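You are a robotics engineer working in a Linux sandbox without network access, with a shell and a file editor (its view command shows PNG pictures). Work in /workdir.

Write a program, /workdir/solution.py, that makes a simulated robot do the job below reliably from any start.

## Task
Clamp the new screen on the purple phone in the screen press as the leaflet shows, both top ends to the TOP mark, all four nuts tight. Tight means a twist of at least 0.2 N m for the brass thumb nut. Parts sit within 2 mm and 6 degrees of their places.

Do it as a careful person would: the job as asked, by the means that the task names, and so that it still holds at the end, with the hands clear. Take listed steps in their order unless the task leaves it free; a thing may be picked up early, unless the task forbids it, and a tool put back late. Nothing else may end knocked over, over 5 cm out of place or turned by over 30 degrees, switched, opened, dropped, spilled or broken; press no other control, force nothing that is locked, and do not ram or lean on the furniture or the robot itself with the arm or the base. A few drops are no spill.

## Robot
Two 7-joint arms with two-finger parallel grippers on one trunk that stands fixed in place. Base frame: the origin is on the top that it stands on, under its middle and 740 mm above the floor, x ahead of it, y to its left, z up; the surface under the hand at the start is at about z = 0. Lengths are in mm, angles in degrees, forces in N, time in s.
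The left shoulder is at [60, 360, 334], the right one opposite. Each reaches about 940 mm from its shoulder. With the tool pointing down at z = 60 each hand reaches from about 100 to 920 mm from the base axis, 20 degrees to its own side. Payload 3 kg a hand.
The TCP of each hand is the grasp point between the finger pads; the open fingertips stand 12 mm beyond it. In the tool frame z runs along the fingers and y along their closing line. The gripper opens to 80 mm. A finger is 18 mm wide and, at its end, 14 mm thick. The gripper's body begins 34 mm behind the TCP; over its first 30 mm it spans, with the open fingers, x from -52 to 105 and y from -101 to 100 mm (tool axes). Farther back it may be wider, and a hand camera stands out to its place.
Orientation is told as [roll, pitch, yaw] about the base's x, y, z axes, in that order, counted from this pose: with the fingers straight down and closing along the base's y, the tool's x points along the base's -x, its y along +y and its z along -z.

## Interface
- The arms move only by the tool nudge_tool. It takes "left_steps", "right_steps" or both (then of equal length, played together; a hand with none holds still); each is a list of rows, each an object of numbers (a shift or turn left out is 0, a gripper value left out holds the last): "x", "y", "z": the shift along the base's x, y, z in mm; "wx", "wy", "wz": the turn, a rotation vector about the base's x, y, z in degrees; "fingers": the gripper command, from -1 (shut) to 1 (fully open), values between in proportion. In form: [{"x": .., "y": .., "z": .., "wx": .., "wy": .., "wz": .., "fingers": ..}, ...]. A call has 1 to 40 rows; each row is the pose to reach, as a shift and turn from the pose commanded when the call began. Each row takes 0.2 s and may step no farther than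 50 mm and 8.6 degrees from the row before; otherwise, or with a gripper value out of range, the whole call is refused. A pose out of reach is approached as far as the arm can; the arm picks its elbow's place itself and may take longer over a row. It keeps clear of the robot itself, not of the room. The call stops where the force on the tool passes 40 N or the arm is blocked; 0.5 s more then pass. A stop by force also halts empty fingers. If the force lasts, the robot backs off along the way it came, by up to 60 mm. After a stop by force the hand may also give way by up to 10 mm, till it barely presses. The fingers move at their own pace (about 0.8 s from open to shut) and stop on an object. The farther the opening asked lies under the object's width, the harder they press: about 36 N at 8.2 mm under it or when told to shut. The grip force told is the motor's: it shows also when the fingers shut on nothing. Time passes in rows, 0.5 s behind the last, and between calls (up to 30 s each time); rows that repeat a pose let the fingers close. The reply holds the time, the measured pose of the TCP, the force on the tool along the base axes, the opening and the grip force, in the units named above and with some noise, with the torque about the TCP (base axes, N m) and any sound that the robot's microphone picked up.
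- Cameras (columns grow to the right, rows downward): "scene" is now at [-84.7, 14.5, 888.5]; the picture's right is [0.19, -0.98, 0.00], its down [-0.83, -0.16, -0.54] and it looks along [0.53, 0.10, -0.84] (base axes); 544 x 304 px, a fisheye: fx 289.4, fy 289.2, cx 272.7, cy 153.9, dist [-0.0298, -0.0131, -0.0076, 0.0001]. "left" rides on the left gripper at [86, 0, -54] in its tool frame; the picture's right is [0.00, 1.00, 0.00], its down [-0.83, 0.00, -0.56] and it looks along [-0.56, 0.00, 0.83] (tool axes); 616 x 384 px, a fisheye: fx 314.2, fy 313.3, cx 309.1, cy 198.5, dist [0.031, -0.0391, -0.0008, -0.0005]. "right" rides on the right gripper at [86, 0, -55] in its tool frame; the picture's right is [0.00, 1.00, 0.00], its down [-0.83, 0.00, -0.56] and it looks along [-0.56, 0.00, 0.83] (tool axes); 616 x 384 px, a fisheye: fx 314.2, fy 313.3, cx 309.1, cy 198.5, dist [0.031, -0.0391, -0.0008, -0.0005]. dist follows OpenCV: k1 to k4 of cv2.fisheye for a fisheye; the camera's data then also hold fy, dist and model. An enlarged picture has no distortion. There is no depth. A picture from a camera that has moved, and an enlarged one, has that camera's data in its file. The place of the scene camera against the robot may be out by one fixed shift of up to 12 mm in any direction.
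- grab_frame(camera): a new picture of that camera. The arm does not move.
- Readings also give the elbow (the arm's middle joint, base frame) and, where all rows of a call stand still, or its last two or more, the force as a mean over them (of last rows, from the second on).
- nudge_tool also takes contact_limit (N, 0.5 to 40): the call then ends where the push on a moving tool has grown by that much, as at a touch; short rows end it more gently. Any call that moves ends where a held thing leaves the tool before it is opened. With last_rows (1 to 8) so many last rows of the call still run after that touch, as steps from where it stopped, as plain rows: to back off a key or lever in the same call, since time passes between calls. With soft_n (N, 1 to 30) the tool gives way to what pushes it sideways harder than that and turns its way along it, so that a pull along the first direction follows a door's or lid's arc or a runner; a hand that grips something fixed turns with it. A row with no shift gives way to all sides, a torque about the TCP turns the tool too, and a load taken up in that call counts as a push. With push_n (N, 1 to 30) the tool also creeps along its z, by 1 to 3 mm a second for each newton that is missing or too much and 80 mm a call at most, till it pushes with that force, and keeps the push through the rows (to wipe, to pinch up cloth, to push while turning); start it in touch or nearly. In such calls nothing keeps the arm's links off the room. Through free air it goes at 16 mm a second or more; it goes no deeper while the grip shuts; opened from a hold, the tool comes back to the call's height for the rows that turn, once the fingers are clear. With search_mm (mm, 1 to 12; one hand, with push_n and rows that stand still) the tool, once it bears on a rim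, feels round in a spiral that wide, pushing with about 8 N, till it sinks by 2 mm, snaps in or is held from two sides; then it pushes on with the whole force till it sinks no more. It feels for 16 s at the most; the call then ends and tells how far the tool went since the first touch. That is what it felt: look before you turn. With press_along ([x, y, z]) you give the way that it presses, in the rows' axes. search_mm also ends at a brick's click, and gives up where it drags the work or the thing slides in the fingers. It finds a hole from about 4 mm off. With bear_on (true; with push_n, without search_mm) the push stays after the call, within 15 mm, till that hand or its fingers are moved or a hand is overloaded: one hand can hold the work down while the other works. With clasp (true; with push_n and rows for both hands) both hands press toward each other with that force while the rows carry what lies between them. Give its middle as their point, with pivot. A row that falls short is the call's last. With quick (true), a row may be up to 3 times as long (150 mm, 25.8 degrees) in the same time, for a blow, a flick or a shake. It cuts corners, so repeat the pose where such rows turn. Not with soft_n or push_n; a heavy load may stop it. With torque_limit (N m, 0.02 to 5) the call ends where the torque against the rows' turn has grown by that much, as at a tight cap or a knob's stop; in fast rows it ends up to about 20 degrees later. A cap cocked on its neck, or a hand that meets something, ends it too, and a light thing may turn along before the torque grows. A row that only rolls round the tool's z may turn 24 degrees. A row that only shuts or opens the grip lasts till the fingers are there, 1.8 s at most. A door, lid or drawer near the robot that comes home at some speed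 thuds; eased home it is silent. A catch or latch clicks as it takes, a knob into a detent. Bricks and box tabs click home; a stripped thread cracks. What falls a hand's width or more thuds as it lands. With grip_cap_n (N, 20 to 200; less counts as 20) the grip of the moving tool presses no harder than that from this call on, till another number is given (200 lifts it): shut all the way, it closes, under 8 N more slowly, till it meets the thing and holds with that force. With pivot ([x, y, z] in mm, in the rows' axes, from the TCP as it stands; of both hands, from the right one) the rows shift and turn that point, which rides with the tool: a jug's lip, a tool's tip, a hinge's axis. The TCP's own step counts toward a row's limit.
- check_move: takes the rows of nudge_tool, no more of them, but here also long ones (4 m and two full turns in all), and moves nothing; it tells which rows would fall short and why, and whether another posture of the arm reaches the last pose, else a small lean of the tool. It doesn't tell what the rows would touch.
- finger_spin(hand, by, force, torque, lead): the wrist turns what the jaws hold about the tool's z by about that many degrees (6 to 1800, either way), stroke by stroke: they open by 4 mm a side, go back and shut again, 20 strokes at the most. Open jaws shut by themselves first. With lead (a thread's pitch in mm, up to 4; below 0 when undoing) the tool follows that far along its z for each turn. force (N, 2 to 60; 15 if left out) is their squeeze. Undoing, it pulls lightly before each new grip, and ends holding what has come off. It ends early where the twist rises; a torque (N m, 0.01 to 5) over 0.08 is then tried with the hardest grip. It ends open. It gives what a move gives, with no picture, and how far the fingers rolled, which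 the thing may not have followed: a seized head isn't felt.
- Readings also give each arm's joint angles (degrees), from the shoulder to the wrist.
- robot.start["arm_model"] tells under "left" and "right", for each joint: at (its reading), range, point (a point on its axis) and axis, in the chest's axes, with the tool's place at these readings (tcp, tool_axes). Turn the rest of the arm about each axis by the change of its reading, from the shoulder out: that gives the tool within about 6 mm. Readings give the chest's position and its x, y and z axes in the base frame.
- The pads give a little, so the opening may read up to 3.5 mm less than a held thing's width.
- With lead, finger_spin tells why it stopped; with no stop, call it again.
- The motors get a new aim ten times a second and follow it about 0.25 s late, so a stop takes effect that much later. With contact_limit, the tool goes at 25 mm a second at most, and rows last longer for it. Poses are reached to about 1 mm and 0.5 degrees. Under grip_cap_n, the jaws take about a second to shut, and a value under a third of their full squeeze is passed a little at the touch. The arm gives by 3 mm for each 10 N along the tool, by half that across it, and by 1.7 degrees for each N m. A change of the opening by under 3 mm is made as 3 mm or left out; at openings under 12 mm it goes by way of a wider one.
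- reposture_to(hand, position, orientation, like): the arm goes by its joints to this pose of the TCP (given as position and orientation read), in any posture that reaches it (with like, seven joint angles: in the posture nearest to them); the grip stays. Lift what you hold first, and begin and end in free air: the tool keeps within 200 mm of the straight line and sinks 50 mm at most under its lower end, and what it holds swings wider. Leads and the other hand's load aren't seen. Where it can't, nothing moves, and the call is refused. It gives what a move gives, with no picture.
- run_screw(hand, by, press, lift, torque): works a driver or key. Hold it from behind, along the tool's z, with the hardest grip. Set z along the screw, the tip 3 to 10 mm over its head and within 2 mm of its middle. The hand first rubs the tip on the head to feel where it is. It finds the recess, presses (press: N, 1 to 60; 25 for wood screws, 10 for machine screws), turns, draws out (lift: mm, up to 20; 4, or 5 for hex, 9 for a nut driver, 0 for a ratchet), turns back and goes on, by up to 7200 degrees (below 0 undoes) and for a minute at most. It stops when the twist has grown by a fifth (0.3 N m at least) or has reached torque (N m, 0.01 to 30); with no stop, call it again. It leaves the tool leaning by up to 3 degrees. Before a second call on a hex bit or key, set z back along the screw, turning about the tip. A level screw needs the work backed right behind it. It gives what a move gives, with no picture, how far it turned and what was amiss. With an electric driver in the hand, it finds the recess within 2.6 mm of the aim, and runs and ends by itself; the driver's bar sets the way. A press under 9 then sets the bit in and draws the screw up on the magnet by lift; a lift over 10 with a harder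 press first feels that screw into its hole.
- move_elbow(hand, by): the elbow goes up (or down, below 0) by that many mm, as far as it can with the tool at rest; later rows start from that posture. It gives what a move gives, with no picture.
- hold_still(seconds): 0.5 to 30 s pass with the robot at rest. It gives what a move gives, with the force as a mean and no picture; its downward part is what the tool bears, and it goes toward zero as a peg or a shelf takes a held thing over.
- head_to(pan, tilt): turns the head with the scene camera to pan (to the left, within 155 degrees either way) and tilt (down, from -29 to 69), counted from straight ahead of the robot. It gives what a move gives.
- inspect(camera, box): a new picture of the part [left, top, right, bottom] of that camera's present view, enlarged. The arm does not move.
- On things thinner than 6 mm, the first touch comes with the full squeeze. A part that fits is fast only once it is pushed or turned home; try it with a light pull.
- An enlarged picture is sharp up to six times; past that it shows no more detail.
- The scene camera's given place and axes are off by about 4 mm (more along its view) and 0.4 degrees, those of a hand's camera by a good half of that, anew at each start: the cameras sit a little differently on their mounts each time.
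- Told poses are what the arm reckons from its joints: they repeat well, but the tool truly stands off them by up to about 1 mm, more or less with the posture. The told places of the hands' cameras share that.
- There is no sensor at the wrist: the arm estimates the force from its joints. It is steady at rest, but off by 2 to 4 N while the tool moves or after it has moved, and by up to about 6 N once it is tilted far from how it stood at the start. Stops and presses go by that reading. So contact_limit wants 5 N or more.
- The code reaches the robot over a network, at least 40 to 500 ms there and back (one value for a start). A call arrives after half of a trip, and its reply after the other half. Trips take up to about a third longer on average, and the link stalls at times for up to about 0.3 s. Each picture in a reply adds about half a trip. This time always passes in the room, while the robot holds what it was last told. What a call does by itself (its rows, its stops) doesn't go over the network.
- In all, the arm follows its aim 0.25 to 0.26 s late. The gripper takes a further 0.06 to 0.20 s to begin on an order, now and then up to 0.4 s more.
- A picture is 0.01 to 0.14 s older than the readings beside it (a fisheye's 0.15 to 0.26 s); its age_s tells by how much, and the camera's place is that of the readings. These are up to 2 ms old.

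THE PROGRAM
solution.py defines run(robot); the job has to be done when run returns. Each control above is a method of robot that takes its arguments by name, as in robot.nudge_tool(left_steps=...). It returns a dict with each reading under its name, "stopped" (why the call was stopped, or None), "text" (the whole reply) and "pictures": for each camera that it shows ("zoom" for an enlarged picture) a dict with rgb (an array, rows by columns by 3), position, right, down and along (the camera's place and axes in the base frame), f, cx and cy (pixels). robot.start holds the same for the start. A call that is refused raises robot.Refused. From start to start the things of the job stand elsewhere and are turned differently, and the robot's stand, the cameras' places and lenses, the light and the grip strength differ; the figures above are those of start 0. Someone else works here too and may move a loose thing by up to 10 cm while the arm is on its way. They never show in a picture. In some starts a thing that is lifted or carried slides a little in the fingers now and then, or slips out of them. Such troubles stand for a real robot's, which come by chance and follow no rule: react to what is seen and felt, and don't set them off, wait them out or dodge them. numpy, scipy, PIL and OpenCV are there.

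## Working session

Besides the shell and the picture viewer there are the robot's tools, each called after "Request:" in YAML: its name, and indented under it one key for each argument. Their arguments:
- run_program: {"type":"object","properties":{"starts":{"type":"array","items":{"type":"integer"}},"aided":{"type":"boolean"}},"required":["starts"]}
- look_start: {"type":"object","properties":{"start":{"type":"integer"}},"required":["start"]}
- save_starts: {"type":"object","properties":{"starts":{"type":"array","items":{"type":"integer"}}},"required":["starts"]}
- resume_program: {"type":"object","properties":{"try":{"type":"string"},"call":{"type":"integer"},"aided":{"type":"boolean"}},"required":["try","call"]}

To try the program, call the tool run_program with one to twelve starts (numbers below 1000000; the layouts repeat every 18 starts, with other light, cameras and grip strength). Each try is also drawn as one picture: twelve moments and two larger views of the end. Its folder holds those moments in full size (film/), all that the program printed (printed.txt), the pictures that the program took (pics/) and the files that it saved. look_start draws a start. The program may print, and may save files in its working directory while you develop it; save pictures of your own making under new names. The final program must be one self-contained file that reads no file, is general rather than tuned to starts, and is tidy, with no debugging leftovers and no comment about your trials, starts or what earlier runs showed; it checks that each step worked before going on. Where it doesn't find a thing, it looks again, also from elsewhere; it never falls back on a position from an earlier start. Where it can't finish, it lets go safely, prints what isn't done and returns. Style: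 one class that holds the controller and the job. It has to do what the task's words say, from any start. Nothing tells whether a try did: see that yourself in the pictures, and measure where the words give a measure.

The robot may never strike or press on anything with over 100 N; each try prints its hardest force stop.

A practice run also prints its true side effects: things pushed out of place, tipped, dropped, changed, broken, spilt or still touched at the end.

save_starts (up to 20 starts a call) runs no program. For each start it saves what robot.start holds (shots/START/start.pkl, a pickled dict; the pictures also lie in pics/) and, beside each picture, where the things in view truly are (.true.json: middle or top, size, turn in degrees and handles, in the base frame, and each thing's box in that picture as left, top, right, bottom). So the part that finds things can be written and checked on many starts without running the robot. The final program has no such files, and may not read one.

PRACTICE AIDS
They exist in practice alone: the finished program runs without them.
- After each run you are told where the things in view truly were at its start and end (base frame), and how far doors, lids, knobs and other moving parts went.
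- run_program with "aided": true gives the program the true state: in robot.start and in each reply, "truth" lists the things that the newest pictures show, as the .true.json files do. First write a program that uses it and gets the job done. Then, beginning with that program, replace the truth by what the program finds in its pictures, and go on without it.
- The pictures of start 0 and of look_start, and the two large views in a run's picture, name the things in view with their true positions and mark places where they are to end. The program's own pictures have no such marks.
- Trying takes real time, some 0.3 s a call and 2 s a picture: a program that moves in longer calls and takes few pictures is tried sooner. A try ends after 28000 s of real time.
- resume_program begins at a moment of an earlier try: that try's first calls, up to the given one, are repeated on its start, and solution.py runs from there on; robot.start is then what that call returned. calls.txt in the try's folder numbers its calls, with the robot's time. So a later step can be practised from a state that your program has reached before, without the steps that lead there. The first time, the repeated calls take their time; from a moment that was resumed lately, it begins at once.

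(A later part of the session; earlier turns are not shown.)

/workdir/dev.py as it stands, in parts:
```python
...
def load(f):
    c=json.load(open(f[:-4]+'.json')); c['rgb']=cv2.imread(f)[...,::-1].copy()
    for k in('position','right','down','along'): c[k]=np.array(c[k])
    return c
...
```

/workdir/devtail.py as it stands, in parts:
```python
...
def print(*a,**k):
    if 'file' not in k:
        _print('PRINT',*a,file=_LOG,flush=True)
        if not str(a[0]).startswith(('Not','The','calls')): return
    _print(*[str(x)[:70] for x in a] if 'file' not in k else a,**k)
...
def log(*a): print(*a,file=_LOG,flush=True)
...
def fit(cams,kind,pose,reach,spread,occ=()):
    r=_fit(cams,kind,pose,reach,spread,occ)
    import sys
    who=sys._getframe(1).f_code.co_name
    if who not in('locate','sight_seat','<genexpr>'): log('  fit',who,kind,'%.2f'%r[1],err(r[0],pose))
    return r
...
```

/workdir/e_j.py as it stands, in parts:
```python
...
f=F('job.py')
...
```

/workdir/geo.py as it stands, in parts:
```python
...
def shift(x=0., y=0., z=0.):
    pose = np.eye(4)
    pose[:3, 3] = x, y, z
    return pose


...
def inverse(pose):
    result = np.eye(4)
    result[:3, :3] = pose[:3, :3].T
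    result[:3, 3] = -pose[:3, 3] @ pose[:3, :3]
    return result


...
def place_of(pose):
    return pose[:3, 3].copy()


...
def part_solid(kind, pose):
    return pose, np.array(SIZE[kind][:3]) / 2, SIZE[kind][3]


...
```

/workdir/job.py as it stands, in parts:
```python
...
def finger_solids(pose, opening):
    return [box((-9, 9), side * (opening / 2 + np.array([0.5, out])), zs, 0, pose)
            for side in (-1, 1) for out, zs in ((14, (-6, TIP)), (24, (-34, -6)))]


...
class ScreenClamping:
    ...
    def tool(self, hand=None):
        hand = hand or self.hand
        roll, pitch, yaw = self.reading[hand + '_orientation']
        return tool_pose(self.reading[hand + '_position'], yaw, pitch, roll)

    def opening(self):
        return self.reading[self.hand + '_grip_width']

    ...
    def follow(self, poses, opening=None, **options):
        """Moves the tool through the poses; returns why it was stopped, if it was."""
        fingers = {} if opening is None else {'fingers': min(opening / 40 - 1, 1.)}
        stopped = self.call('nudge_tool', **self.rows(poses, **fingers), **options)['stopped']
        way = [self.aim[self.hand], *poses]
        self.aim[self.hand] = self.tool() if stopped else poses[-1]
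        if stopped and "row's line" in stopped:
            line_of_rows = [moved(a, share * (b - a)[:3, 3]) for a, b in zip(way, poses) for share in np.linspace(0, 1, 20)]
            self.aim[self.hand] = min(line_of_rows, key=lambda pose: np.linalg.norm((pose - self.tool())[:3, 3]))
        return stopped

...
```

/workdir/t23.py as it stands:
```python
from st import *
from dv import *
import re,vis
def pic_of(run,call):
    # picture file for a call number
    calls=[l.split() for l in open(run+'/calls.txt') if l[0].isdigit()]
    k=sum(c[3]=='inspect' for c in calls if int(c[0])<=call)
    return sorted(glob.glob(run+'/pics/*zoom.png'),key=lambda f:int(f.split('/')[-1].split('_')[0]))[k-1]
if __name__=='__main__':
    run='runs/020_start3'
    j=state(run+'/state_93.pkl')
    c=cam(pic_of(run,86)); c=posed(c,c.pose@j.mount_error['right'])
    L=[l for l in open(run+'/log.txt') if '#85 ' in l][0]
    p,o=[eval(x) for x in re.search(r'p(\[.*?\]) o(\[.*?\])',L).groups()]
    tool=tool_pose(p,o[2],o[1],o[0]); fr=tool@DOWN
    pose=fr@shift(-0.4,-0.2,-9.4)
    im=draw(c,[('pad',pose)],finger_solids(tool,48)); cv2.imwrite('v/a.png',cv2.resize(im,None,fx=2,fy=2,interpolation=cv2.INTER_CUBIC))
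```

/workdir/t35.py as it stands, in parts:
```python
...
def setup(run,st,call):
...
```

```bash
cd /workdir && sed -n 1,254p vis.py
```

```text
from geo import *
# -------------------------------------------------------------------------------------------- vision


def make_camera(picture):
    """A picture with its lens and its pose (x right, y down, z along the view)."""
    pose = pose_of(picture['position'], [picture[axis] for axis in ('right', 'down', 'along')])
    return SimpleNamespace(pose=pose, focus=np.array([picture['f'], picture.get('fy', picture['f'])]),
                           centre=np.array([picture['cx'], picture['cy']]), fisheye=picture.get('dist'),
                           image=cv2.GaussianBlur(np.asarray(picture['rgb'], np.float32), (0, 0), 0.8))


def posed(camera, pose):
    return SimpleNamespace(**{**vars(camera), 'pose': pose})


def project(camera, points):
    local = (np.asarray(points, float) - camera.pose[:3, 3]) @ camera.pose[:3, :3]
    if camera.fisheye is None:
        scale = 1 / np.maximum(local[..., 2], 1e-3)
    else:
        radius = np.hypot(local[..., 0], local[..., 1])
        theta = np.arctan2(radius, local[..., 2])
        scale = theta * np.polyval(np.r_[camera.fisheye[::-1], 1], np.minimum(theta, 1.3) ** 2) / np.maximum(radius, 1e-9)
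    return local[..., :2] * scale[..., None] * camera.focus + camera.centre


def in_picture(camera, pixels, margin=2):
    return ((pixels >= margin) & (pixels <= np.array(camera.image.shape[1::-1]) - 1 - margin)).all(-1)


def in_view(camera, place, occluders):
    return in_picture(camera, project(camera, place), 40) and not hidden(place[None], place_of(camera.pose), occluders)[0]


def sample(camera, pixels):
    pixels = pixels.astype(np.float32)
    return cv2.remap(camera.image, pixels[..., 0], pixels[..., 1], cv2.INTER_LINEAR, borderMode=cv2.BORDER_REPLICATE)


def drop_to(eye, points, z):
    """Where the lines of sight through the points meet the height z."""
    return eye + (points - eye) * ((z - eye[2]) / (points[..., 2:] - eye[2]))


def top_view(camera, centre, half, step):
    """The picture laid onto the level plane through centre: rows along x, columns along y."""
    i, j = np.ceil(np.asarray(half) / step * np.ones(2)).astype(int)
    xs, ys = np.meshgrid(np.arange(-i, i + 1) * step, np.arange(-j, j + 1) * step, indexing='ij')
    points = np.stack([xs, ys, np.zeros_like(xs)], -1) + centre
    pixels = project(camera, points)
    blur = 0.35 * step * camera.focus[0] / np.linalg.norm(camera.pose[:3, 3] - centre)
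    if blur > 0.8:
        camera = SimpleNamespace(image=cv2.GaussianBlur(camera.image, (0, 0), blur))
    return sample(camera, pixels), points, in_picture(camera, pixels)


def colour_mask(colour, image):
    red, green, blue = np.moveaxis(image + 3, -1, 0)
    if colour == 'red':
        return (red > 1.6 * green) & (red > 1.55 * blue) & (blue > 0.6 * green)
    if colour == 'yellow':
        return ((blue < 0.46 * green) | (green > 225) & (blue < 0.8 * green)) & (red < 1.75 * green) & (red > 0.9 * green)
    if colour == 'purple':
        return (blue > 1.35 * green) & (red > 1.08 * green)
    if colour == 'green':
        return (green > 1.4 * red) & (green > 1.12 * blue)
    return np.max([red, green, blue], 0) < 1.42 * np.min([red, green, blue], 0)


COLOUR = {'phone': 'purple', 'screen': 'grey', 'pad': 'yellow', 'bar': 'red', 'sleeve': 'grey', 'washer': 'grey',
          'nut': 'yellow', 'squeezed pad': 'yellow'}
SEEN, SURE = 0.5, 0.66  # the least score of a fit that counts, and of one that is acted on
NEAR, FAR = (10, 10, 3, 6, 6, 5), (10, 10, 2, 1, 1, 5)  # how freely a resting part is fitted, from a hand and from the head
YAWS = np.arange(-5, 6, 2.5)


# An edge model has a row for each sample: its point, its tangent, and the normals of the wall and the cap that meet there.
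def line(start, end, count, wall=(0, 0, 0), cap=UP):
    start, end = np.array(start, float), np.array(end, float)
    points = start + (np.arange(count)[:, None] + 0.5) / count * (end - start)
    return np.stack(np.broadcast_arrays(points, unit(end - start), np.array(wall, float), np.array(cap, float)), 1)


def circle(radius, z, count, cap=1, wall=1, x=0., y=0.):
    around = (np.arange(count) + 0.5) * 2 * np.pi / count
    out = np.stack([np.cos(around), np.sin(around), np.zeros(count)], 1)
    return np.stack(np.broadcast_arrays(out * radius + (x, y, z), np.cross(UP, out), out * wall, UP * cap), 1)


def rectangle(half_x, half_y, z, corner, counts, cap=1, middle=(0, 0)):
    x, y = half_x - corner, half_y - corner
    edges = np.concatenate([edge for s in (-1, 1) for edge in (
        line((-x, s * half_y, z), (x, s * half_y, z), counts[0], (0, s, 0), UP * cap),
        line((s * half_x, -y, z), (s * half_x, y, z), counts[1], (s, 0, 0), UP * cap))])
    edges[:, 0, :2] += middle
    return edges


def edge_model(kind):
    """The sharp edges of a thing, and its cylinders (x, y, radius, lower z, upper z)."""
    if kind == 'leaflet':
        half, rise = LEAFLET_WIDTH / 2, 110 * np.array([np.cos(np.radians(LEAFLET_SLOPE)), 0, np.sin(np.radians(LEAFLET_SLOPE))])
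        return np.concatenate([line((0, -half, 0), (0, half, 0), 30)]
                              + [line((0, y, 0), rise + (0, y, 0), 18) for y in (-half, half)]), []
    if kind == 'press':
        edges = [rectangle(59, 26, 0, 2, (20, 10)), rectangle(94.5, 67.4, PLATE_TOP, 8, (16, 12))]
        for x, y in STUDS:
            i, j = np.sign(x), np.sign(y)
            edges += [circle(2, STUD_TOP, 8, x=x, y=y),
                      line((71.3 * i, 36.5 * j, GUIDE_TOP), (71.3 * i, 21.5 * j, GUIDE_TOP), 5, cap=(-i, 0, 0)),
                      line((70.5 * i, 37.2 * j, GUIDE_TOP), (55.5 * i, 37.2 * j, GUIDE_TOP), 5, cap=(0, -j, 0)),
                      line((71.3 * i, 36.5 * j, PLATE_TOP), (71.3 * i, 21.5 * j, PLATE_TOP), 5, cap=(i, 0, 0)),
                      line((70.5 * i, 37.2 * j, PLATE_TOP), (55.5 * i, 37.2 * j, PLATE_TOP), 5, cap=(0, j, 0))]
        return np.concatenate(edges), [(x, y, 2.97, 12, 41) for x, y in STUDS]
    if kind == 'loaded press':  # with its bars on
        (edges, cylinders), bar = edge_model('press'), edge_model('bar')[0] @ turn(z=-90)[:3, :3]
        return np.concatenate([edges] + [bar + np.outer((1, 0, 0, 0), (x, 0, PLATE_TOP + 27)) for x in (-38, 38)]), cylinders
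    length, width, height, corner = SIZE[kind]
    top = height / 2
    if kind in ROUND:
        radius = corner * {'nut': 0.98, 'sleeve': 1.005, 'washer': 0.995}[kind]
        bottom = top - NUT_HEAD if kind == 'nut' else -top
        edges = [circle(radius, top, 36), circle(radius, bottom, 36, -1),
                 circle(BORE[kind], top, 20, 1, 0), circle(BORE[kind], -top, 20, -1, 0)]
        edges += [circle(NUT_HUB, -top, 20, -1, 0)] * (kind == 'nut')
        return np.concatenate(edges), [] if kind == 'washer' else [(0, 0, radius, bottom, top)]
    rim = top - (kind == 'phone')  # the phone's edges are bevelled
    edges = [rectangle(length / 2, width / 2, rim * cap, corner + 1, (20, 8), cap) for cap in (1, -1)]
    edges += [rectangle(x, y, top, 1.5, (int(x / 3), int(y / 1.5)), middle=middle) for middle, x, y in MARKINGS.get(kind, ())]
    if kind == 'bar':
        edges += [circle(BORE[kind], top * cap, 12, cap, 0, x) for cap in (1, -1) for x in (-52, 52)]
    return np.concatenate(edges), []


EDGES = {kind: edge_model(kind) for kind in (*SIZE, 'press', 'loaded press', 'leaflet')}


def visible_edges(kind, pose, eye, occluders=()):
    """Points and tangents, in the thing's frame, of the edges that the eye sees."""
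    edges, cylinders = EDGES[kind]
    local_eye = apply(inverse(pose), eye)
    facing = np.einsum('nkj,nj->nk', edges[:, 2:], unit(local_eye - edges[:, 0]))
    seen = [edges[facing.max(1) > np.where(edges[:, 2].any(1), 0, 0.12)]]
    for x, y, radius, low, high in cylinders:
        toward = (local_eye - (x, y, 0)) * (1, 1, 0)
        if np.linalg.norm(toward) > 0.2 * np.linalg.norm(local_eye):
            lean = radius / np.linalg.norm(toward)
            for side in (-1, 1):
                foot = (x, y, 0) + radius * (lean * unit(toward) + side * np.sqrt(1 - lean ** 2) * np.cross(UP, unit(toward)))
                seen.append(line(foot + UP * low, foot + UP * high, 16 if kind == 'sleeve' else 8))
    seen = np.concatenate(seen)
    seen = seen[~hidden(apply(pose, seen[:, 0]), eye, occluders)]
    return seen[:, 0], seen[:, 1]


def match_edges(camera, pose, points, tangents, reach):
    """For each edge sample the picture's edge across it: pixel, normal and strength (0 where there is none)."""
    pixels = project(camera, apply(pose, points))
    along = unit(project(camera, apply(pose, points + 0.1 * tangents)) - pixels)
    normals = along[:, ::-1] * (-1, 1)
    offsets = np.arange(-np.ceil(reach) - 1, np.ceil(reach) + 1.1, 0.5)
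    across = pixels[:, None] + offsets[:, None] * normals[:, None]
    profile = np.mean([sample(camera, across + k * along[:, None]) for k in (-2, -1, 0, 1, 2)], 0)
    contrast = np.linalg.norm(profile[:, 4:] - profile[:, :-4], axis=2) / np.sqrt(profile[:, 2:-2].mean(2) + 10)
    before, here, after = contrast[:, :-2], contrast[:, 1:-1], contrast[:, 2:]
    nearness = np.exp(-(offsets[3:-3] / reach) ** 2 * 1.5)
    merit = np.where((here >= before) & (here > after) & (here > 0.35), here / (here + 1.2) * nearness, 0)
    rows, best = np.arange(len(points)), merit.argmax(1)
    before, here, after = before[rows, best], here[rows, best], after[rows, best]
    offset = offsets[best + 3] + 0.25 * (before - after) / np.minimum(before - 2 * here + after, -1e-6)
    strength = np.where((merit[rows, best] > 0) & in_picture(camera, pixels, 4), np.minimum(here / 1.0, 1), 0)
    return pixels + normals * np.clip(offset, -reach, reach)[:, None], normals, strength


def fit(cameras, kind, pose, reach, spread, occluders=()):
    """Draws a pose onto the edges in the pictures; returns it and the share of its edges that are there.

    reach is how far off the edges may be, spread how far the pose may be: along and about x, y and z.
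    """
    start, stiffness = pose, 1 / np.asarray(spread, float) ** 2
    scales = [camera.focus[0] / np.linalg.norm(place_of(camera.pose) - place_of(pose)) for camera in cameras]
    score = 0
    for share in (1, 0.7, 0.5, 0.3, 0.15, 0):
        if share in (1, 0.5, 0.15):
            models = [visible_edges(kind, pose, place_of(camera.pose), occluders) for camera in cameras]
        found = [(camera, points, max(2.5, share * reach * scale), *match_edges(camera, pose, points, tangents, max(2.5, share * reach * scale)))
                 for camera, scale, (points, tangents) in zip(cameras, scales, models) if len(points)]
        if not found:
            return start, 0

        def errors(trial):
            return np.concatenate([((project(c, apply(trial, p)) - q) * n).sum(1) for c, p, _, q, n, _ in found])

        strength = np.concatenate([f[5] for f in found])
        tolerance = np.concatenate([np.full(len(f[1]), f[2] / 3) for f in found])
        for _ in range(3):
            error = errors(pose)
            slope = np.stack([errors(moved(pose, d[:3], d[3:])) - error for d in np.eye(6) * 0.01], 1) / 0.01
            weight = strength / (1 + (error / tolerance) ** 2) / (2 * tolerance) ** 2
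            drift = np.r_[place_of(pose) - place_of(start), rotation_between(start, pose)]
            step = -np.linalg.solve(slope.T @ (slope * weight[:, None]) + np.diag(stiffness),
                                    slope.T @ (weight * error) + stiffness * drift)
            pose = moved(pose, step[:3], step[3:])
        framed = np.concatenate([in_picture(f[0], f[3], 4) for f in found])
        slack = np.concatenate([np.full(len(f[1]), max(1.0, 0.3 * scale)) for f, scale in zip(found, scales)])
        score = (strength * np.exp(-0.5 * (errors(pose) / slack) ** 2)).sum() / max(framed.sum(), 0.6 * len(framed), 25)
    return pose, float(score)


def slide_templates(camera, kind, poses, radius, step, occluders=()):
    """Slides each pose level through the picture, by up to radius; returns (merit, best place), the best first."""
    eye = place_of(camera.pose)
    centre = np.mean([place_of(pose) for pose in poses], 0)
    templates = []
    for pose in poses:
        points, tangents = visible_edges(kind, pose, eye, occluders)
        flat = drop_to(eye, apply(pose, points), centre[2])
        along = drop_to(eye, apply(pose, points + 0.1 * tangents), centre[2]) - flat
        bins = np.round(np.arctan2(along[:, 0], -along[:, 1]) / np.pi * 8).astype(int) % 8
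        templates.append((np.round((flat - centre)[:, :2] / step).astype(int), bins))
    slide = int(np.ceil(radius / step))
    half = min(max(np.abs(cells).max(initial=0) for cells, _ in templates), 300) + slide + 1
    image, _, valid = top_view(camera, centre, half * step, step)
    middle = image.shape[0] // 2
    image = np.sqrt(image + 10)
    by_x, by_y = cv2.Sobel(image, -1, 0, 1), cv2.Sobel(image, -1, 1, 0)
    total = np.sqrt((by_x ** 2 + by_y ** 2).sum(2)) + 1e-6
    response = []
    for direction in np.arange(8) * np.pi / 8:
        part = np.linalg.norm(by_x * np.cos(direction) + by_y * np.sin(direction), axis=2)
        edge = (part / total) ** 8 * total ** 2 / (total ** 2 + 2.5 ** 2) * valid
        response.append(cv2.GaussianBlur(cv2.dilate(edge.astype(np.float32), np.ones((3, 3))), (0, 0), 0.7))
    results = []
    for pose, (cells, bins) in zip(poses, templates):
        merit = np.zeros((2 * slide + 1,) * 2, np.float32)
        for (i, j), k in zip(cells + middle, bins):
            if slide <= min(i, j) and max(i, j) + slide < image.shape[0]:
                merit += response[k][i - slide:i + slide + 1, j - slide:j + slide + 1]
        best = np.array(np.unravel_index(merit.argmax(), merit.shape)) - slide
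        results.append((merit.max() / max(len(cells), 25), shift(*best * step * (eye[2] - pose[2, 3]) / (eye[2] - centre[2])) @ pose))
    return sorted(results, key=lambda result: -result[0])


def colour_share(camera, kind, pose, occluders=()):
    """How much of a part's upper side has the part's colours."""
    def share(colour, points, otherwise=0):
        points = apply(pose, list(points))
        pixels = project(camera, points)
        seen = in_picture(camera, pixels) & ~hidden(points, eye, occluders)
        return colour_mask(colour, sample(camera, pixels[None])[0])[seen].mean() if seen.any() else otherwise

    half, eye = np.array(SIZE[kind][:3]) / 2, place_of(camera.pose)
    ring = circle(1, 0, 24)[:, 0]
```

```bash
cd /workdir && cat t35.py | head -20; cat st.py | head -30; ls runs/029_start1/pics | sed -n '1,4p;200,204p'
```

```text
from t23 import *
import sys
def setup(run,st,call):
    j=state('%s/state_%d.pkl'%(run,st))
    L=open(run+'/log.txt').read().split('\n')
    i=[k for k,l in enumerate(L) if l.startswith('   #%d inspect'%call)][0]
    hand=re.search(r"'camera': '(\w+)'",L[i]).group(1)
    l=[l for l in L[:i] if ' p[' in l][-1]
    p,o=[eval(x) for x in re.search(r'p(\[.*?\]) o(\[.*?\])',l).groups()]
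    w=float(re.search(r' w([\d.]+)',l).group(1))
    j.hand=hand; j.reading={hand+'_position':p,hand+'_orientation':o,hand+'_grip_width':w}
    c=cam(pic_of(run,call)); c=posed(c,c.pose@j.mount_error[hand])
    return j,c
if __name__=='__main__':
    run='runs/022_start14'
    ims=[]
    for call in (74,77,91):
        j,c=setup(run,68,call); part=j.held; j.held=None; j.forget(part)
        occ=j.occluders(True)
        place=np.array([265,43,30.])
from job import *
import pickle,time
np.set_printoptions(suppress=True,precision=2,linewidth=170)
def desc(p): return '%s yaw %.1f tilt %.1f'%(place_of(p),heading(p[:3,0]),angle(p[:3,2],UP))
def tdesc(p): y,l=yaw_and_lean(p); return '%s yaw %.1f lean %s'%(place_of(p),y,l[:2])
def state(f):
    j=ScreenClamping.__new__(ScreenClamping); vars(j).update(pickle.load(open(f,'rb')))
    for k,v in dict(mat=j.press,barred={'left':[],'right':[]},press_lost=False).items():
        if not hasattr(j,k): setattr(j,k,v)
    for k,v in dict(laid_out={},dragged=[],troubles=0).items():
        if not hasattr(j,k): setattr(j,k,v)
    return j
def show(j,part,seat,n=2):
    t=time.process_time()
    for p in itertools.islice(j.plans_for(part,seat),n):
        print('    ',p.hand,'direct' if p.direct else 'stage','%.2f'%p.cost,'pick',tdesc(part.pose@p.grasp),'put',tdesc(p.target@p.grasp),'' if p.direct else 'tilt %.0f'%angle(p.target[:3,2],UP),'%.1fs'%(time.process_time()-t))
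    print('     done %.1fs'%(time.process_time()-t))
_state=state
def state(f):
    j=_state(f)
    if not hasattr(j,'ribs'):
        j.ribs=[b for s in j.stands for b in ([s] if s[1][0]<20 else [box((a-3.5,a+3.5),(-24,24),(-5,5),0,s[0]) for a in (-39.5,39.5)])]
        j.snags=[]; j.unsure=j.upset
    return j
import glob as _g
_S=pickle.load(open(_g.glob('shots/*/start.pkl')[0],'rb'))
_state2=state
def state(f):
    j=_state2(f)
    if not hasattr(j,'arms'): j.arms={h:make_arm(_S,h) for h in HANDS}
000_left.json
000_left.png
000_right.json
000_right.png
519_zoom.png
532_zoom.json
532_zoom.png
542_zoom.json
542_zoom.png
```

```bash
cd /workdir && cat > t61.py <<'EOF'
from t35 import *
import glob
run=sys.argv[1]
L=open(run+'/log.txt').read().split('\n')
sts=sorted(int(f.split('_')[-1][:-4]) for f in glob.glob(run+'/state_*.pkl'))
last=None;tag=''
for i,l in enumerate(L):
    if l.startswith('====='): tag=l[6:40]
    if ' inspect ' in l: last=int(l.split()[0][1:])
    if l.startswith('PRESS d') and last>85:
        j,c=setup(run,max(s for s in sts if s<=last),last)
        pad=[p for p in j.parts if p.kind=='pad' and p.seated]
        if not pad: continue
        hid=[part_solid(p.kind,p.pose) for p in j.parts if p.seated and p.kind not in('pad','phone','screen')]+finger_solids(j.tool(),j.opening())
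        t=j.press_seen_by[j.hand]@shift(z=15)
        p,s=fit([c],'pad',t,3.5,(3,3,.3,.2,.2,2),hid)
        print('L%d'%i,tag[:12],np.round(place_of(inverse(t)@p)[:2],1),'%.2f'%s,end=' | ')
EOF
python t61.py runs/029_start1
```

```text
L144 g ['pad', ar [-0.7 -0.2] 0.94 | L167 g ['sleeve', [ 0.9 -0.3] 0.52 | L181 g ['sleeve', [-0.6 -0.3] 0.81 | L204 g ['sleeve', [0. 0.] 0.00 | L213 g ['sleeve', [-0.4 -0.3] 0.79 | L242 g ['sleeve', [-0.6  0.1] 0.71 | L251 g ['sleeve', [-0.5  0.2] 0.82 | L277 g ['sleeve', [ 0.4 -0.4] 0.56 | L286 g ['sleeve', [-0.6 -0.5] 0.89 | Traceback (most recent call last):
  File "/workdir/t61.py", line 15, in <module>
    t=j.press_seen_by[j.hand]@shift(z=15)
      ~~~~~~~~~~~~~~~^^^^^^^^
KeyError: 'left'
```

```bash
cd /workdir && sed -i "s/j,c=setup(run,max(s for s in sts if s<=last),last)/j,c=setup(run,min([s for s in sts if s>=last] or sts[-1:]),last)/; s/and last>85:/and last>int(sys.argv[2]):/; s/^        print('L%d'%i,tag\[:12\]/        if s>.55: print('L%d'%i,tag[4:7]/" t61.py && python t61.py runs/029_start1 190
```

```text
L326 bar [0.6 0. ] 0.62 | L335 bar [-0.3 -0.3] 0.93 | L356 bar [-0.6 -0. ] 0.66 | L365 bar [-0.6 -0.1] 0.92 | L401 was [-0.2 -0.1] 0.79 | L437 was [-0.3 -0. ] 0.88 | L478 ver [-0.5  0.2] 0.93 | L521 ver [-1.1  0. ] 0.79 | L761 ver [-0.  -0.8] 0.57 | L770 ver [-0.2 -0.2] 0.93 | L820 ver [ 1.4 -0.1] 0.84 | L858 ver [ 0.1 -0.1] 0.81 | L894 nut [-1.1  0.1] 0.90 | L937 nut [-1.6  0.4] 0.92 | L978 ver [-1.2 -0.2] 0.90 | L1039 ver [-1.5 -0.3] 0.91 | L1118 ver [-1.2 -0.4] 0.89 | 
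```

```bash
cd /workdir && ls runs/029_start1 | grep -v state_ ; python - <<'EOF'
import json,glob
for f in sorted(glob.glob('/workdir/runs/02[02789]_*/truth.json')):
    T=json.load(open(f))
    if isinstance(T,dict):
        E=T.get('end') or list(T.values())[-1]
    g=lambda k:[t for t in E if k in t['name']]
    p,q=g('pad'),g('phone body')
    if p and q and p[0]['centre'][2]>28: print(f.split('/')[-2][1:].replace('_start',':'),[round(a-b) for a,b in zip(p[0]['centre'][:2],q[0]['centre'])],end=' ')
EOF
sed -n 858,894p runs/029_start1/log.txt | grep -v "^  fit\|inspect\|^     [a-z]\|STOCK" | sed 's/el\[.*q3=[-0-9]*//; s/nudge_tool//' | cut -c1-150
```

```text
calls.txt
film
film.png
log.txt
pics
printed.txt
solution.py
PRESS d[-0.1   0.01 -0.17] r[-0.    0.06  0.12]
SEAT nut d[-0.33 -0.09  5.93] r[-0.27  0.73  0.03]
===== g ['nut', array([-38.,  52.])] call 627
   #629 t1010  l  p[377.6, -152.2, 105.6] o[-0.2, -0.2, 165.2] F[0.3, 0.9, 1.0] w80.0 g0 
PLAN True nut direct left cost 0.31 pick [ 376.79 -152.95   18.3 ] yaw 172.8 lean [0. 0.] put [314.86 -27.2   65.3 ] yaw -179.9 lean [-0.  0.]
   #634 t1013  l  p[376.7, -152.8, 49.4] o[-0.3, 0.2, 172.6] F[1.2, 0.5, 0.5] w32.6 g0 
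   #636 t1017  l {'contact_limit': 8} p[376.7, -152.8, 18.4] o[-0.3, 0.2, 172.5] F[-0.2, 1.5, 0.4] w32.6 g0 
FELT d[-0.08  0.06  0.1 ] r[ 0.27 -0.24 -0.29]
   #637 t1018  l {'grip_cap_n': 200} p[376.7, -152.8, 18.3] o[-0.3, 0.2, 172.6] F[-0.2, 1.7, 0.5] w24.6 g32 
   #638 t1021  l  p[376.8, -152.9, 59.7] o[-0.3, 0.2, 172.6] F[-1.1, -0.6, 1.6] w24.6 g32 
   #640 t1023  l  p[314.9, -27.8, 87.1] o[-0.3, 0.2, 179.8] F[1.1, -0.9, 0.6] w24.6 g32 
INHAND nut d[0.   0.9  0.24] r[ 0.02 -0.08 -0.  ] now [-0.06  1.   -7.56] yaw 90.2 tilt 0.4
PRESS d[ 0.45 -0.26  0.14] r[-0.04  0.06  0.06]
   #643 t1025  l  p[315.5, -26.7, 86.6] o[-0.3, 0.2, -179.7] F[0.3, -0.9, 1.0] w24.6 g32 
   #644 t1029  l {'contact_limit': 8} p[315.4, -27.0, 71.5] o[-0.4, 0.2, -179.7] F[0.7, -0.5, 1.1] w24.5 g32  STOP stopped in row 12 (left hand): F ch
FELT d[-0.06  0.04  1.57] r[0.12 0.02 0.24]
   #645 t1056 finger_spin l  p[314.8, -27.0, 70.5] o[-0.2, 0.6, -120.3] F[2.0, 0.3, 0.1] w38.6 g0 
      TEXT ['fingers rolled: 300.0', 'strokes: 4']
   #646 t1058  l  p[314.7, -27.6, 96.5] o[-0.2, 0.6, -120.3] F[0.9, 1.1, 0.8] w38.6 g0 
   #648 t1060  l  p[314.3, -27.3, 142.4] o[0.1, 0.1, -120.0] F[0.9, -0.5, 1.9] w80.0 g0 
```

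```bash
cd /workdir && L=runs/029_start9/log.txt; sed -n 368,425p $L | grep -v "^  fit\|inspect\|^     [a-z]\|STOCK" | sed 's/nudge_tool//; s/F\[[^]]*\]//' | cut -c1-170
```

```text
   #238 out of reach [ 303.11 -215.08   67.3 ] yaw 0.2 lean [ 0. -0.] right hand would fall short: row 17, 18, 19, 20, 21, 22, 23, 24, 25, 26, 27, 28 (row 17: the arm wou
   #239 out of reach [ 303.11 -215.08   67.3 ] yaw 0.2 lean [ 0. -0.] right hand would fall short: row 18, 19, 20, 21, 22, 23, 24, 25, 26, 27, 28, 29 (row 18: the arm wou
PLAN False bar direct right cost 1.78 pick [ 303.11 -215.08   17.3 ] yaw 0.2 lean [ 0. -0.] put [ 312.91 -103.08   51.3 ] yaw 0.3 lean [ 0. -0.]
   #240 out of reach [ 303.11 -215.08   67.3 ] yaw -179.8 lean [-0.  0.] right hand would fall short: row 2, 3, 4, 5, 6, 7 (row 2: the arm would meet the robot's body; sh
   #241 out of reach [ 303.11 -215.08   67.3 ] yaw -179.8 lean [-0.  0.] right hand would fall short: row 3, 4, 5, 6, 7, 8 (row 3: the arm would meet the robot's body; sh
PLAN False bar direct right cost 1.78 pick [ 303.11 -215.08   17.3 ] yaw -179.8 lean [-0.  0.] put [ 312.91 -103.08   51.3 ] yaw -179.7 lean [-0.  0.]
   #242 t387 reposture_to r  p[303.7, -215.0, 127.6] o[0.0, 0.0, 179.8]  w80.0 g0 el[95, -484, 634] q7=-117 q4=174 q3=-58
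   #243 t387 reposture_to r  p[303.6, -215.1, 127.5] o[0.0, 0.0, 179.8]  w80.0 g0 el[96, -484, 634] q7=-117 q4=174 q3=-58
   #244 t388 reposture_to r  p[303.6, -215.0, 127.5] o[0.0, 0.0, 179.8]  w80.0 g0 el[96, -484, 634] q7=-117 q4=174 q3=-58
   #245 t392 reposture_to r  p[304.1, -215.8, 128.1] o[0.0, 0.1, -179.9]  w80.0 g0 el[-33, -270, 634] q7=-182 q4=174 q3=58
   #247 t394 reposture_to r  p[304.1, -215.7, 128.2] o[0.0, 0.1, -179.9]  w80.0 g0 el[-33, -270, 634] q7=-182 q4=174 q3=58
   #248 t394 reposture_to r  p[304.1, -215.7, 128.2] o[0.0, 0.1, -179.9]  w80.0 g0 el[-33, -270, 634] q7=-182 q4=174 q3=58
   #249 t395 reposture_to r  p[304.1, -215.7, 128.2] o[0.0, 0.1, -179.9]  w80.0 g0 el[-33, -270, 634] q7=-182 q4=174 q3=58
   #250 t399 reposture_to r  p[304.3, -215.2, 127.6] o[0.0, 0.2, 180.0]  w80.0 g0 el[96, -484, 634] q7=-117 q4=174 q3=-58
PRINT the right elbow has no room
===== recover call 250
   #252 t401  r  p[304.1, -215.2, 132.8] o[0.0, 0.2, 180.0]  w80.0 g0 el[91, -493, 631] q7=-117 q4=174 q3=-57
   #254 t402 reposture_to r  p[304.2, -215.2, 132.7] o[0.0, 0.2, 180.0]  w80.0 g0 el[91, -492, 631] q7=-117 q4=174 q3=-57
   #255 t403 reposture_to r  p[304.2, -215.2, 132.7] o[0.0, 0.2, 180.0]  w80.0 g0 el[91, -492, 631] q7=-117 q4=174 q3=-57
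   #256 t404 reposture_to r  p[304.2, -215.2, 132.7] o[0.0, 0.2, 180.0]  w80.0 g0 el[91, -492, 631] q7=-117 q4=174 q3=-57
   #257 t408 reposture_to r  p[304.0, -215.5, 132.5] o[0.1, 0.4, -179.8]  w80.0 g0 el[-42, -270, 631] q7=-181 q4=174 q3=58
   #259 t409 reposture_to r  p[304.1, -215.4, 132.6] o[0.2, 0.4, -179.8]  w80.0 g0 el[-42, -270, 631] q7=-181 q4=174 q3=57
   #260 t410 reposture_to r  p[304.1, -215.4, 132.6] o[0.2, 0.4, -179.8]  w80.0 g0 el[-42, -270, 631] q7=-181 q4=174 q3=57
   #261 t411 reposture_to r  p[304.1, -215.4, 132.6] o[0.2, 0.4, -179.8]  w80.0 g0 el[-42, -270, 631] q7=-181 q4=174 q3=57
   #262 t415 reposture_to r  p[304.6, -215.5, 132.5] o[0.0, 0.2, 180.0]  w80.0 g0 el[91, -492, 631] q7=-117 q4=174 q3=-57
PRINT the right elbow has no room
===== recover call 262
   #264 t417  r  p[304.5, -215.4, 137.2] o[0.0, 0.2, 180.0]  w80.0 g0 el[86, -498, 629] q7=-118 q4=174 q3=-56
   #266 t418 reposture_to r  p[304.5, -215.3, 137.2] o[0.0, 0.2, 180.0]  w80.0 g0 el[86, -498, 629] q7=-118 q4=174 q3=-56
   #267 t419 reposture_to r  p[304.5, -215.4, 137.2] o[0.0, 0.2, 180.0]  w80.0 g0 el[86, -498, 629] q7=-118 q4=174 q3=-56
   #268 t420 reposture_to r  p[304.5, -215.3, 137.2] o[0.0, 0.2, 180.0]  w80.0 g0 el[86, -498, 629] q7=-118 q4=174 q3=-56
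   #269 t424 reposture_to r  p[304.0, -215.1, 137.3] o[-0.2, 0.0, -179.8]  w80.0 g0 el[-49, -270, 629] q7=-182 q4=174 q3=56
   #271 t425 reposture_to r  p[304.2, -215.2, 137.4] o[-0.2, 0.0, -179.8]  w80.0 g0 el[-49, -270, 629] q7=-182 q4=174 q3=56
   #272 t426 reposture_to r  p[304.2, -215.2, 137.4] o[-0.2, 0.0, -179.8]  w80.0 g0 el[-49, -270, 629] q7=-182 q4=174 q3=56
   #273 t427 reposture_to r  p[304.2, -215.2, 137.4] o[-0.2, 0.0, -179.8]  w80.0 g0 el[-49, -270, 629] q7=-182 q4=174 q3=56
   #274 t431 reposture_to r  p[304.5, -215.7, 137.2] o[0.1, 0.4, 179.9]  w80.0 g0 el[86, -499, 628] q7=-117 q4=174 q3=-57
PRINT the right elbow has no room
===== recover call 274
   #276 t432  r  p[304.7, -215.5, 142.8] o[0.1, 0.4, 179.9]  w80.0 g0 el[81, -507, 625] q7=-117 q4=174 q3=-56
   #278 t434 reposture_to r  p[304.7, -215.5, 142.8] o[0.1, 0.4, 179.9]  w80.0 g0 el[81, -507, 625] q7=-117 q4=174 q3=-56
   #279 t435 reposture_to r  p[304.7, -215.5, 142.8] o[0.1, 0.4, 179.9]  w80.0 g0 el[81, -507, 625] q7=-117 q4=174 q3=-56
   #280 t436 reposture_to r  p[304.7, -215.5, 142.8] o[0.1, 0.4, 179.9]  w80.0 g0 el[81, -507, 625] q7=-117 q4=174 q3=-56
   #281 t440 reposture_to r  p[304.6, -215.9, 142.3] o[0.0, 0.6, -179.8]  w80.0 g0 el[-60, -268, 624] q7=-182 q4=174 q3=56
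   #283 t441 reposture_to r  p[304.6, -215.4, 142.3] o[0.0, 0.6, -179.9]  w80.0 g0 el[-60, -268, 624] q7=-182 q4=174 q3=56
   #284 t442 reposture_to r  p[304.6, -215.4, 142.3] o[0.0, 0.6, -179.9]  w80.0 g0 el[-60, -268, 624] q7=-182 q4=174 q3=56
   #285 t443 reposture_to r  p[304.6, -215.4, 142.3] o[0.0, 0.6, -179.9]  w80.0 g0 el[-60, -268, 624] q7=-182 q4=174 q3=56
   #286 t447 reposture_to r  p[304.1, -216.0, 142.2] o[0.0, 0.4, 179.9]  w80.0 g0 el[86, -519, 618] q7=-115 q4=174 q3=-59
PRINT the right elbow has no room
===== recover call 286
   #288 t448  r  p[304.3, -215.8, 147.3] o[0.0, 0.4, 179.9]  w80.0 g0 el[82, -525, 615] q7=-115 q4=173 q3=-58
   #290 t450 reposture_to r  p[304.2, -216.0, 147.2] o[0.0, 0.4, 179.8]  w80.0 g0 el[78, -516, 620] q7=-117 q4=174 q3=-56
   #291 t451 reposture_to r  p[304.3, -215.9, 147.3] o[-0.1, 0.4, 179.9]  w80.0 g0 el[78, -517, 620] q7=-117 q4=174 q3=-56
   #292 t452 reposture_to r  p[304.3, -215.9, 147.3] o[-0.1, 0.4, 179.9]  w80.0 g0 el[78, -517, 620] q7=-117 q4=174 q3=-56
   #293 t453 reposture_to r  p[304.3, -215.9, 147.3] o[-0.1, 0.4, 179.9]  w80.0 g0 el[78, -517, 620] q7=-117 q4=174 q3=-56
   #295 t454 reposture_to r  p[304.3, -215.9, 147.3] o[-0.1, 0.4, 179.9]  w80.0 g0 el[78, -517, 620] q7=-117 q4=174 q3=-56
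   #296 t455 reposture_to r  p[304.3, -215.9, 147.3] o[-0.1, 0.4, 179.9]  w80.0 g0 el[78, -517, 620] q7=-117 q4=174 q3=-56
   #297 t456 reposture_to r  p[304.3, -215.9, 147.3] o[-0.1, 0.4, 179.9]  w80.0 g0 el[78, -517, 620] q7=-117 q4=174 q3=-56
```

```bash
cd /workdir && ls && wc -l geo.py vis.py job.py
```

```text
_res.py
ba.pkl
ba.py
ba2.py
bak
bak2
bak3
base.py
build.py
cal.pkl
cases.py
dev.py
devtail.py
dv.py
e1.py
e_a.py
e_b.py
e_c.py
e_d.py
e_e.py
e_f.py
e_g.py
e_h.py
e_i.py
e_j.py
e_k.py
e_l.py
e_m.py
exp.py
f1.out
f2.out
fake.py
geo.py
job.py
main.py
mk.py
montage.py
pics
pv.py
rep.py
runs
shots
solution.py
st.py
start0
stats.py
stress.py
summ.py
summ2.py
t1.py
t10.py
t11.py
t12.pkl
t12.py
t13.py
t14.py
t15.py
t15_0.pkl
t15_1.pkl
t15b.py
t15c.py
t2.py
t20.py
t21.py
t22.py
t23.py
t24.py
t25.py
t26.py
t27.py
t28.py
t29.py
t3.py
t30.py
t31.py
t32.py
t33.py
t34.py
t35.py
t36.py
t37.py
t38.py
t39.py
t4.out
t4.py
t40.py
t41.py
t42.pkl
t42.py
t43.py
t44.py
t45.py
t46.py
t47.py
t48.py
t49.py
t5.py
t50.py
t51.py
t52.py
t53.py
t54.py
t55.py
t56.py
t57.py
t58.py
t59.py
t6.py
t60.py
t61.py
t7.py
t8.py
t9.py
tri.py
v
vis.py
   214 geo.py
   490 vis.py
  1179 job.py
  1883 total
```

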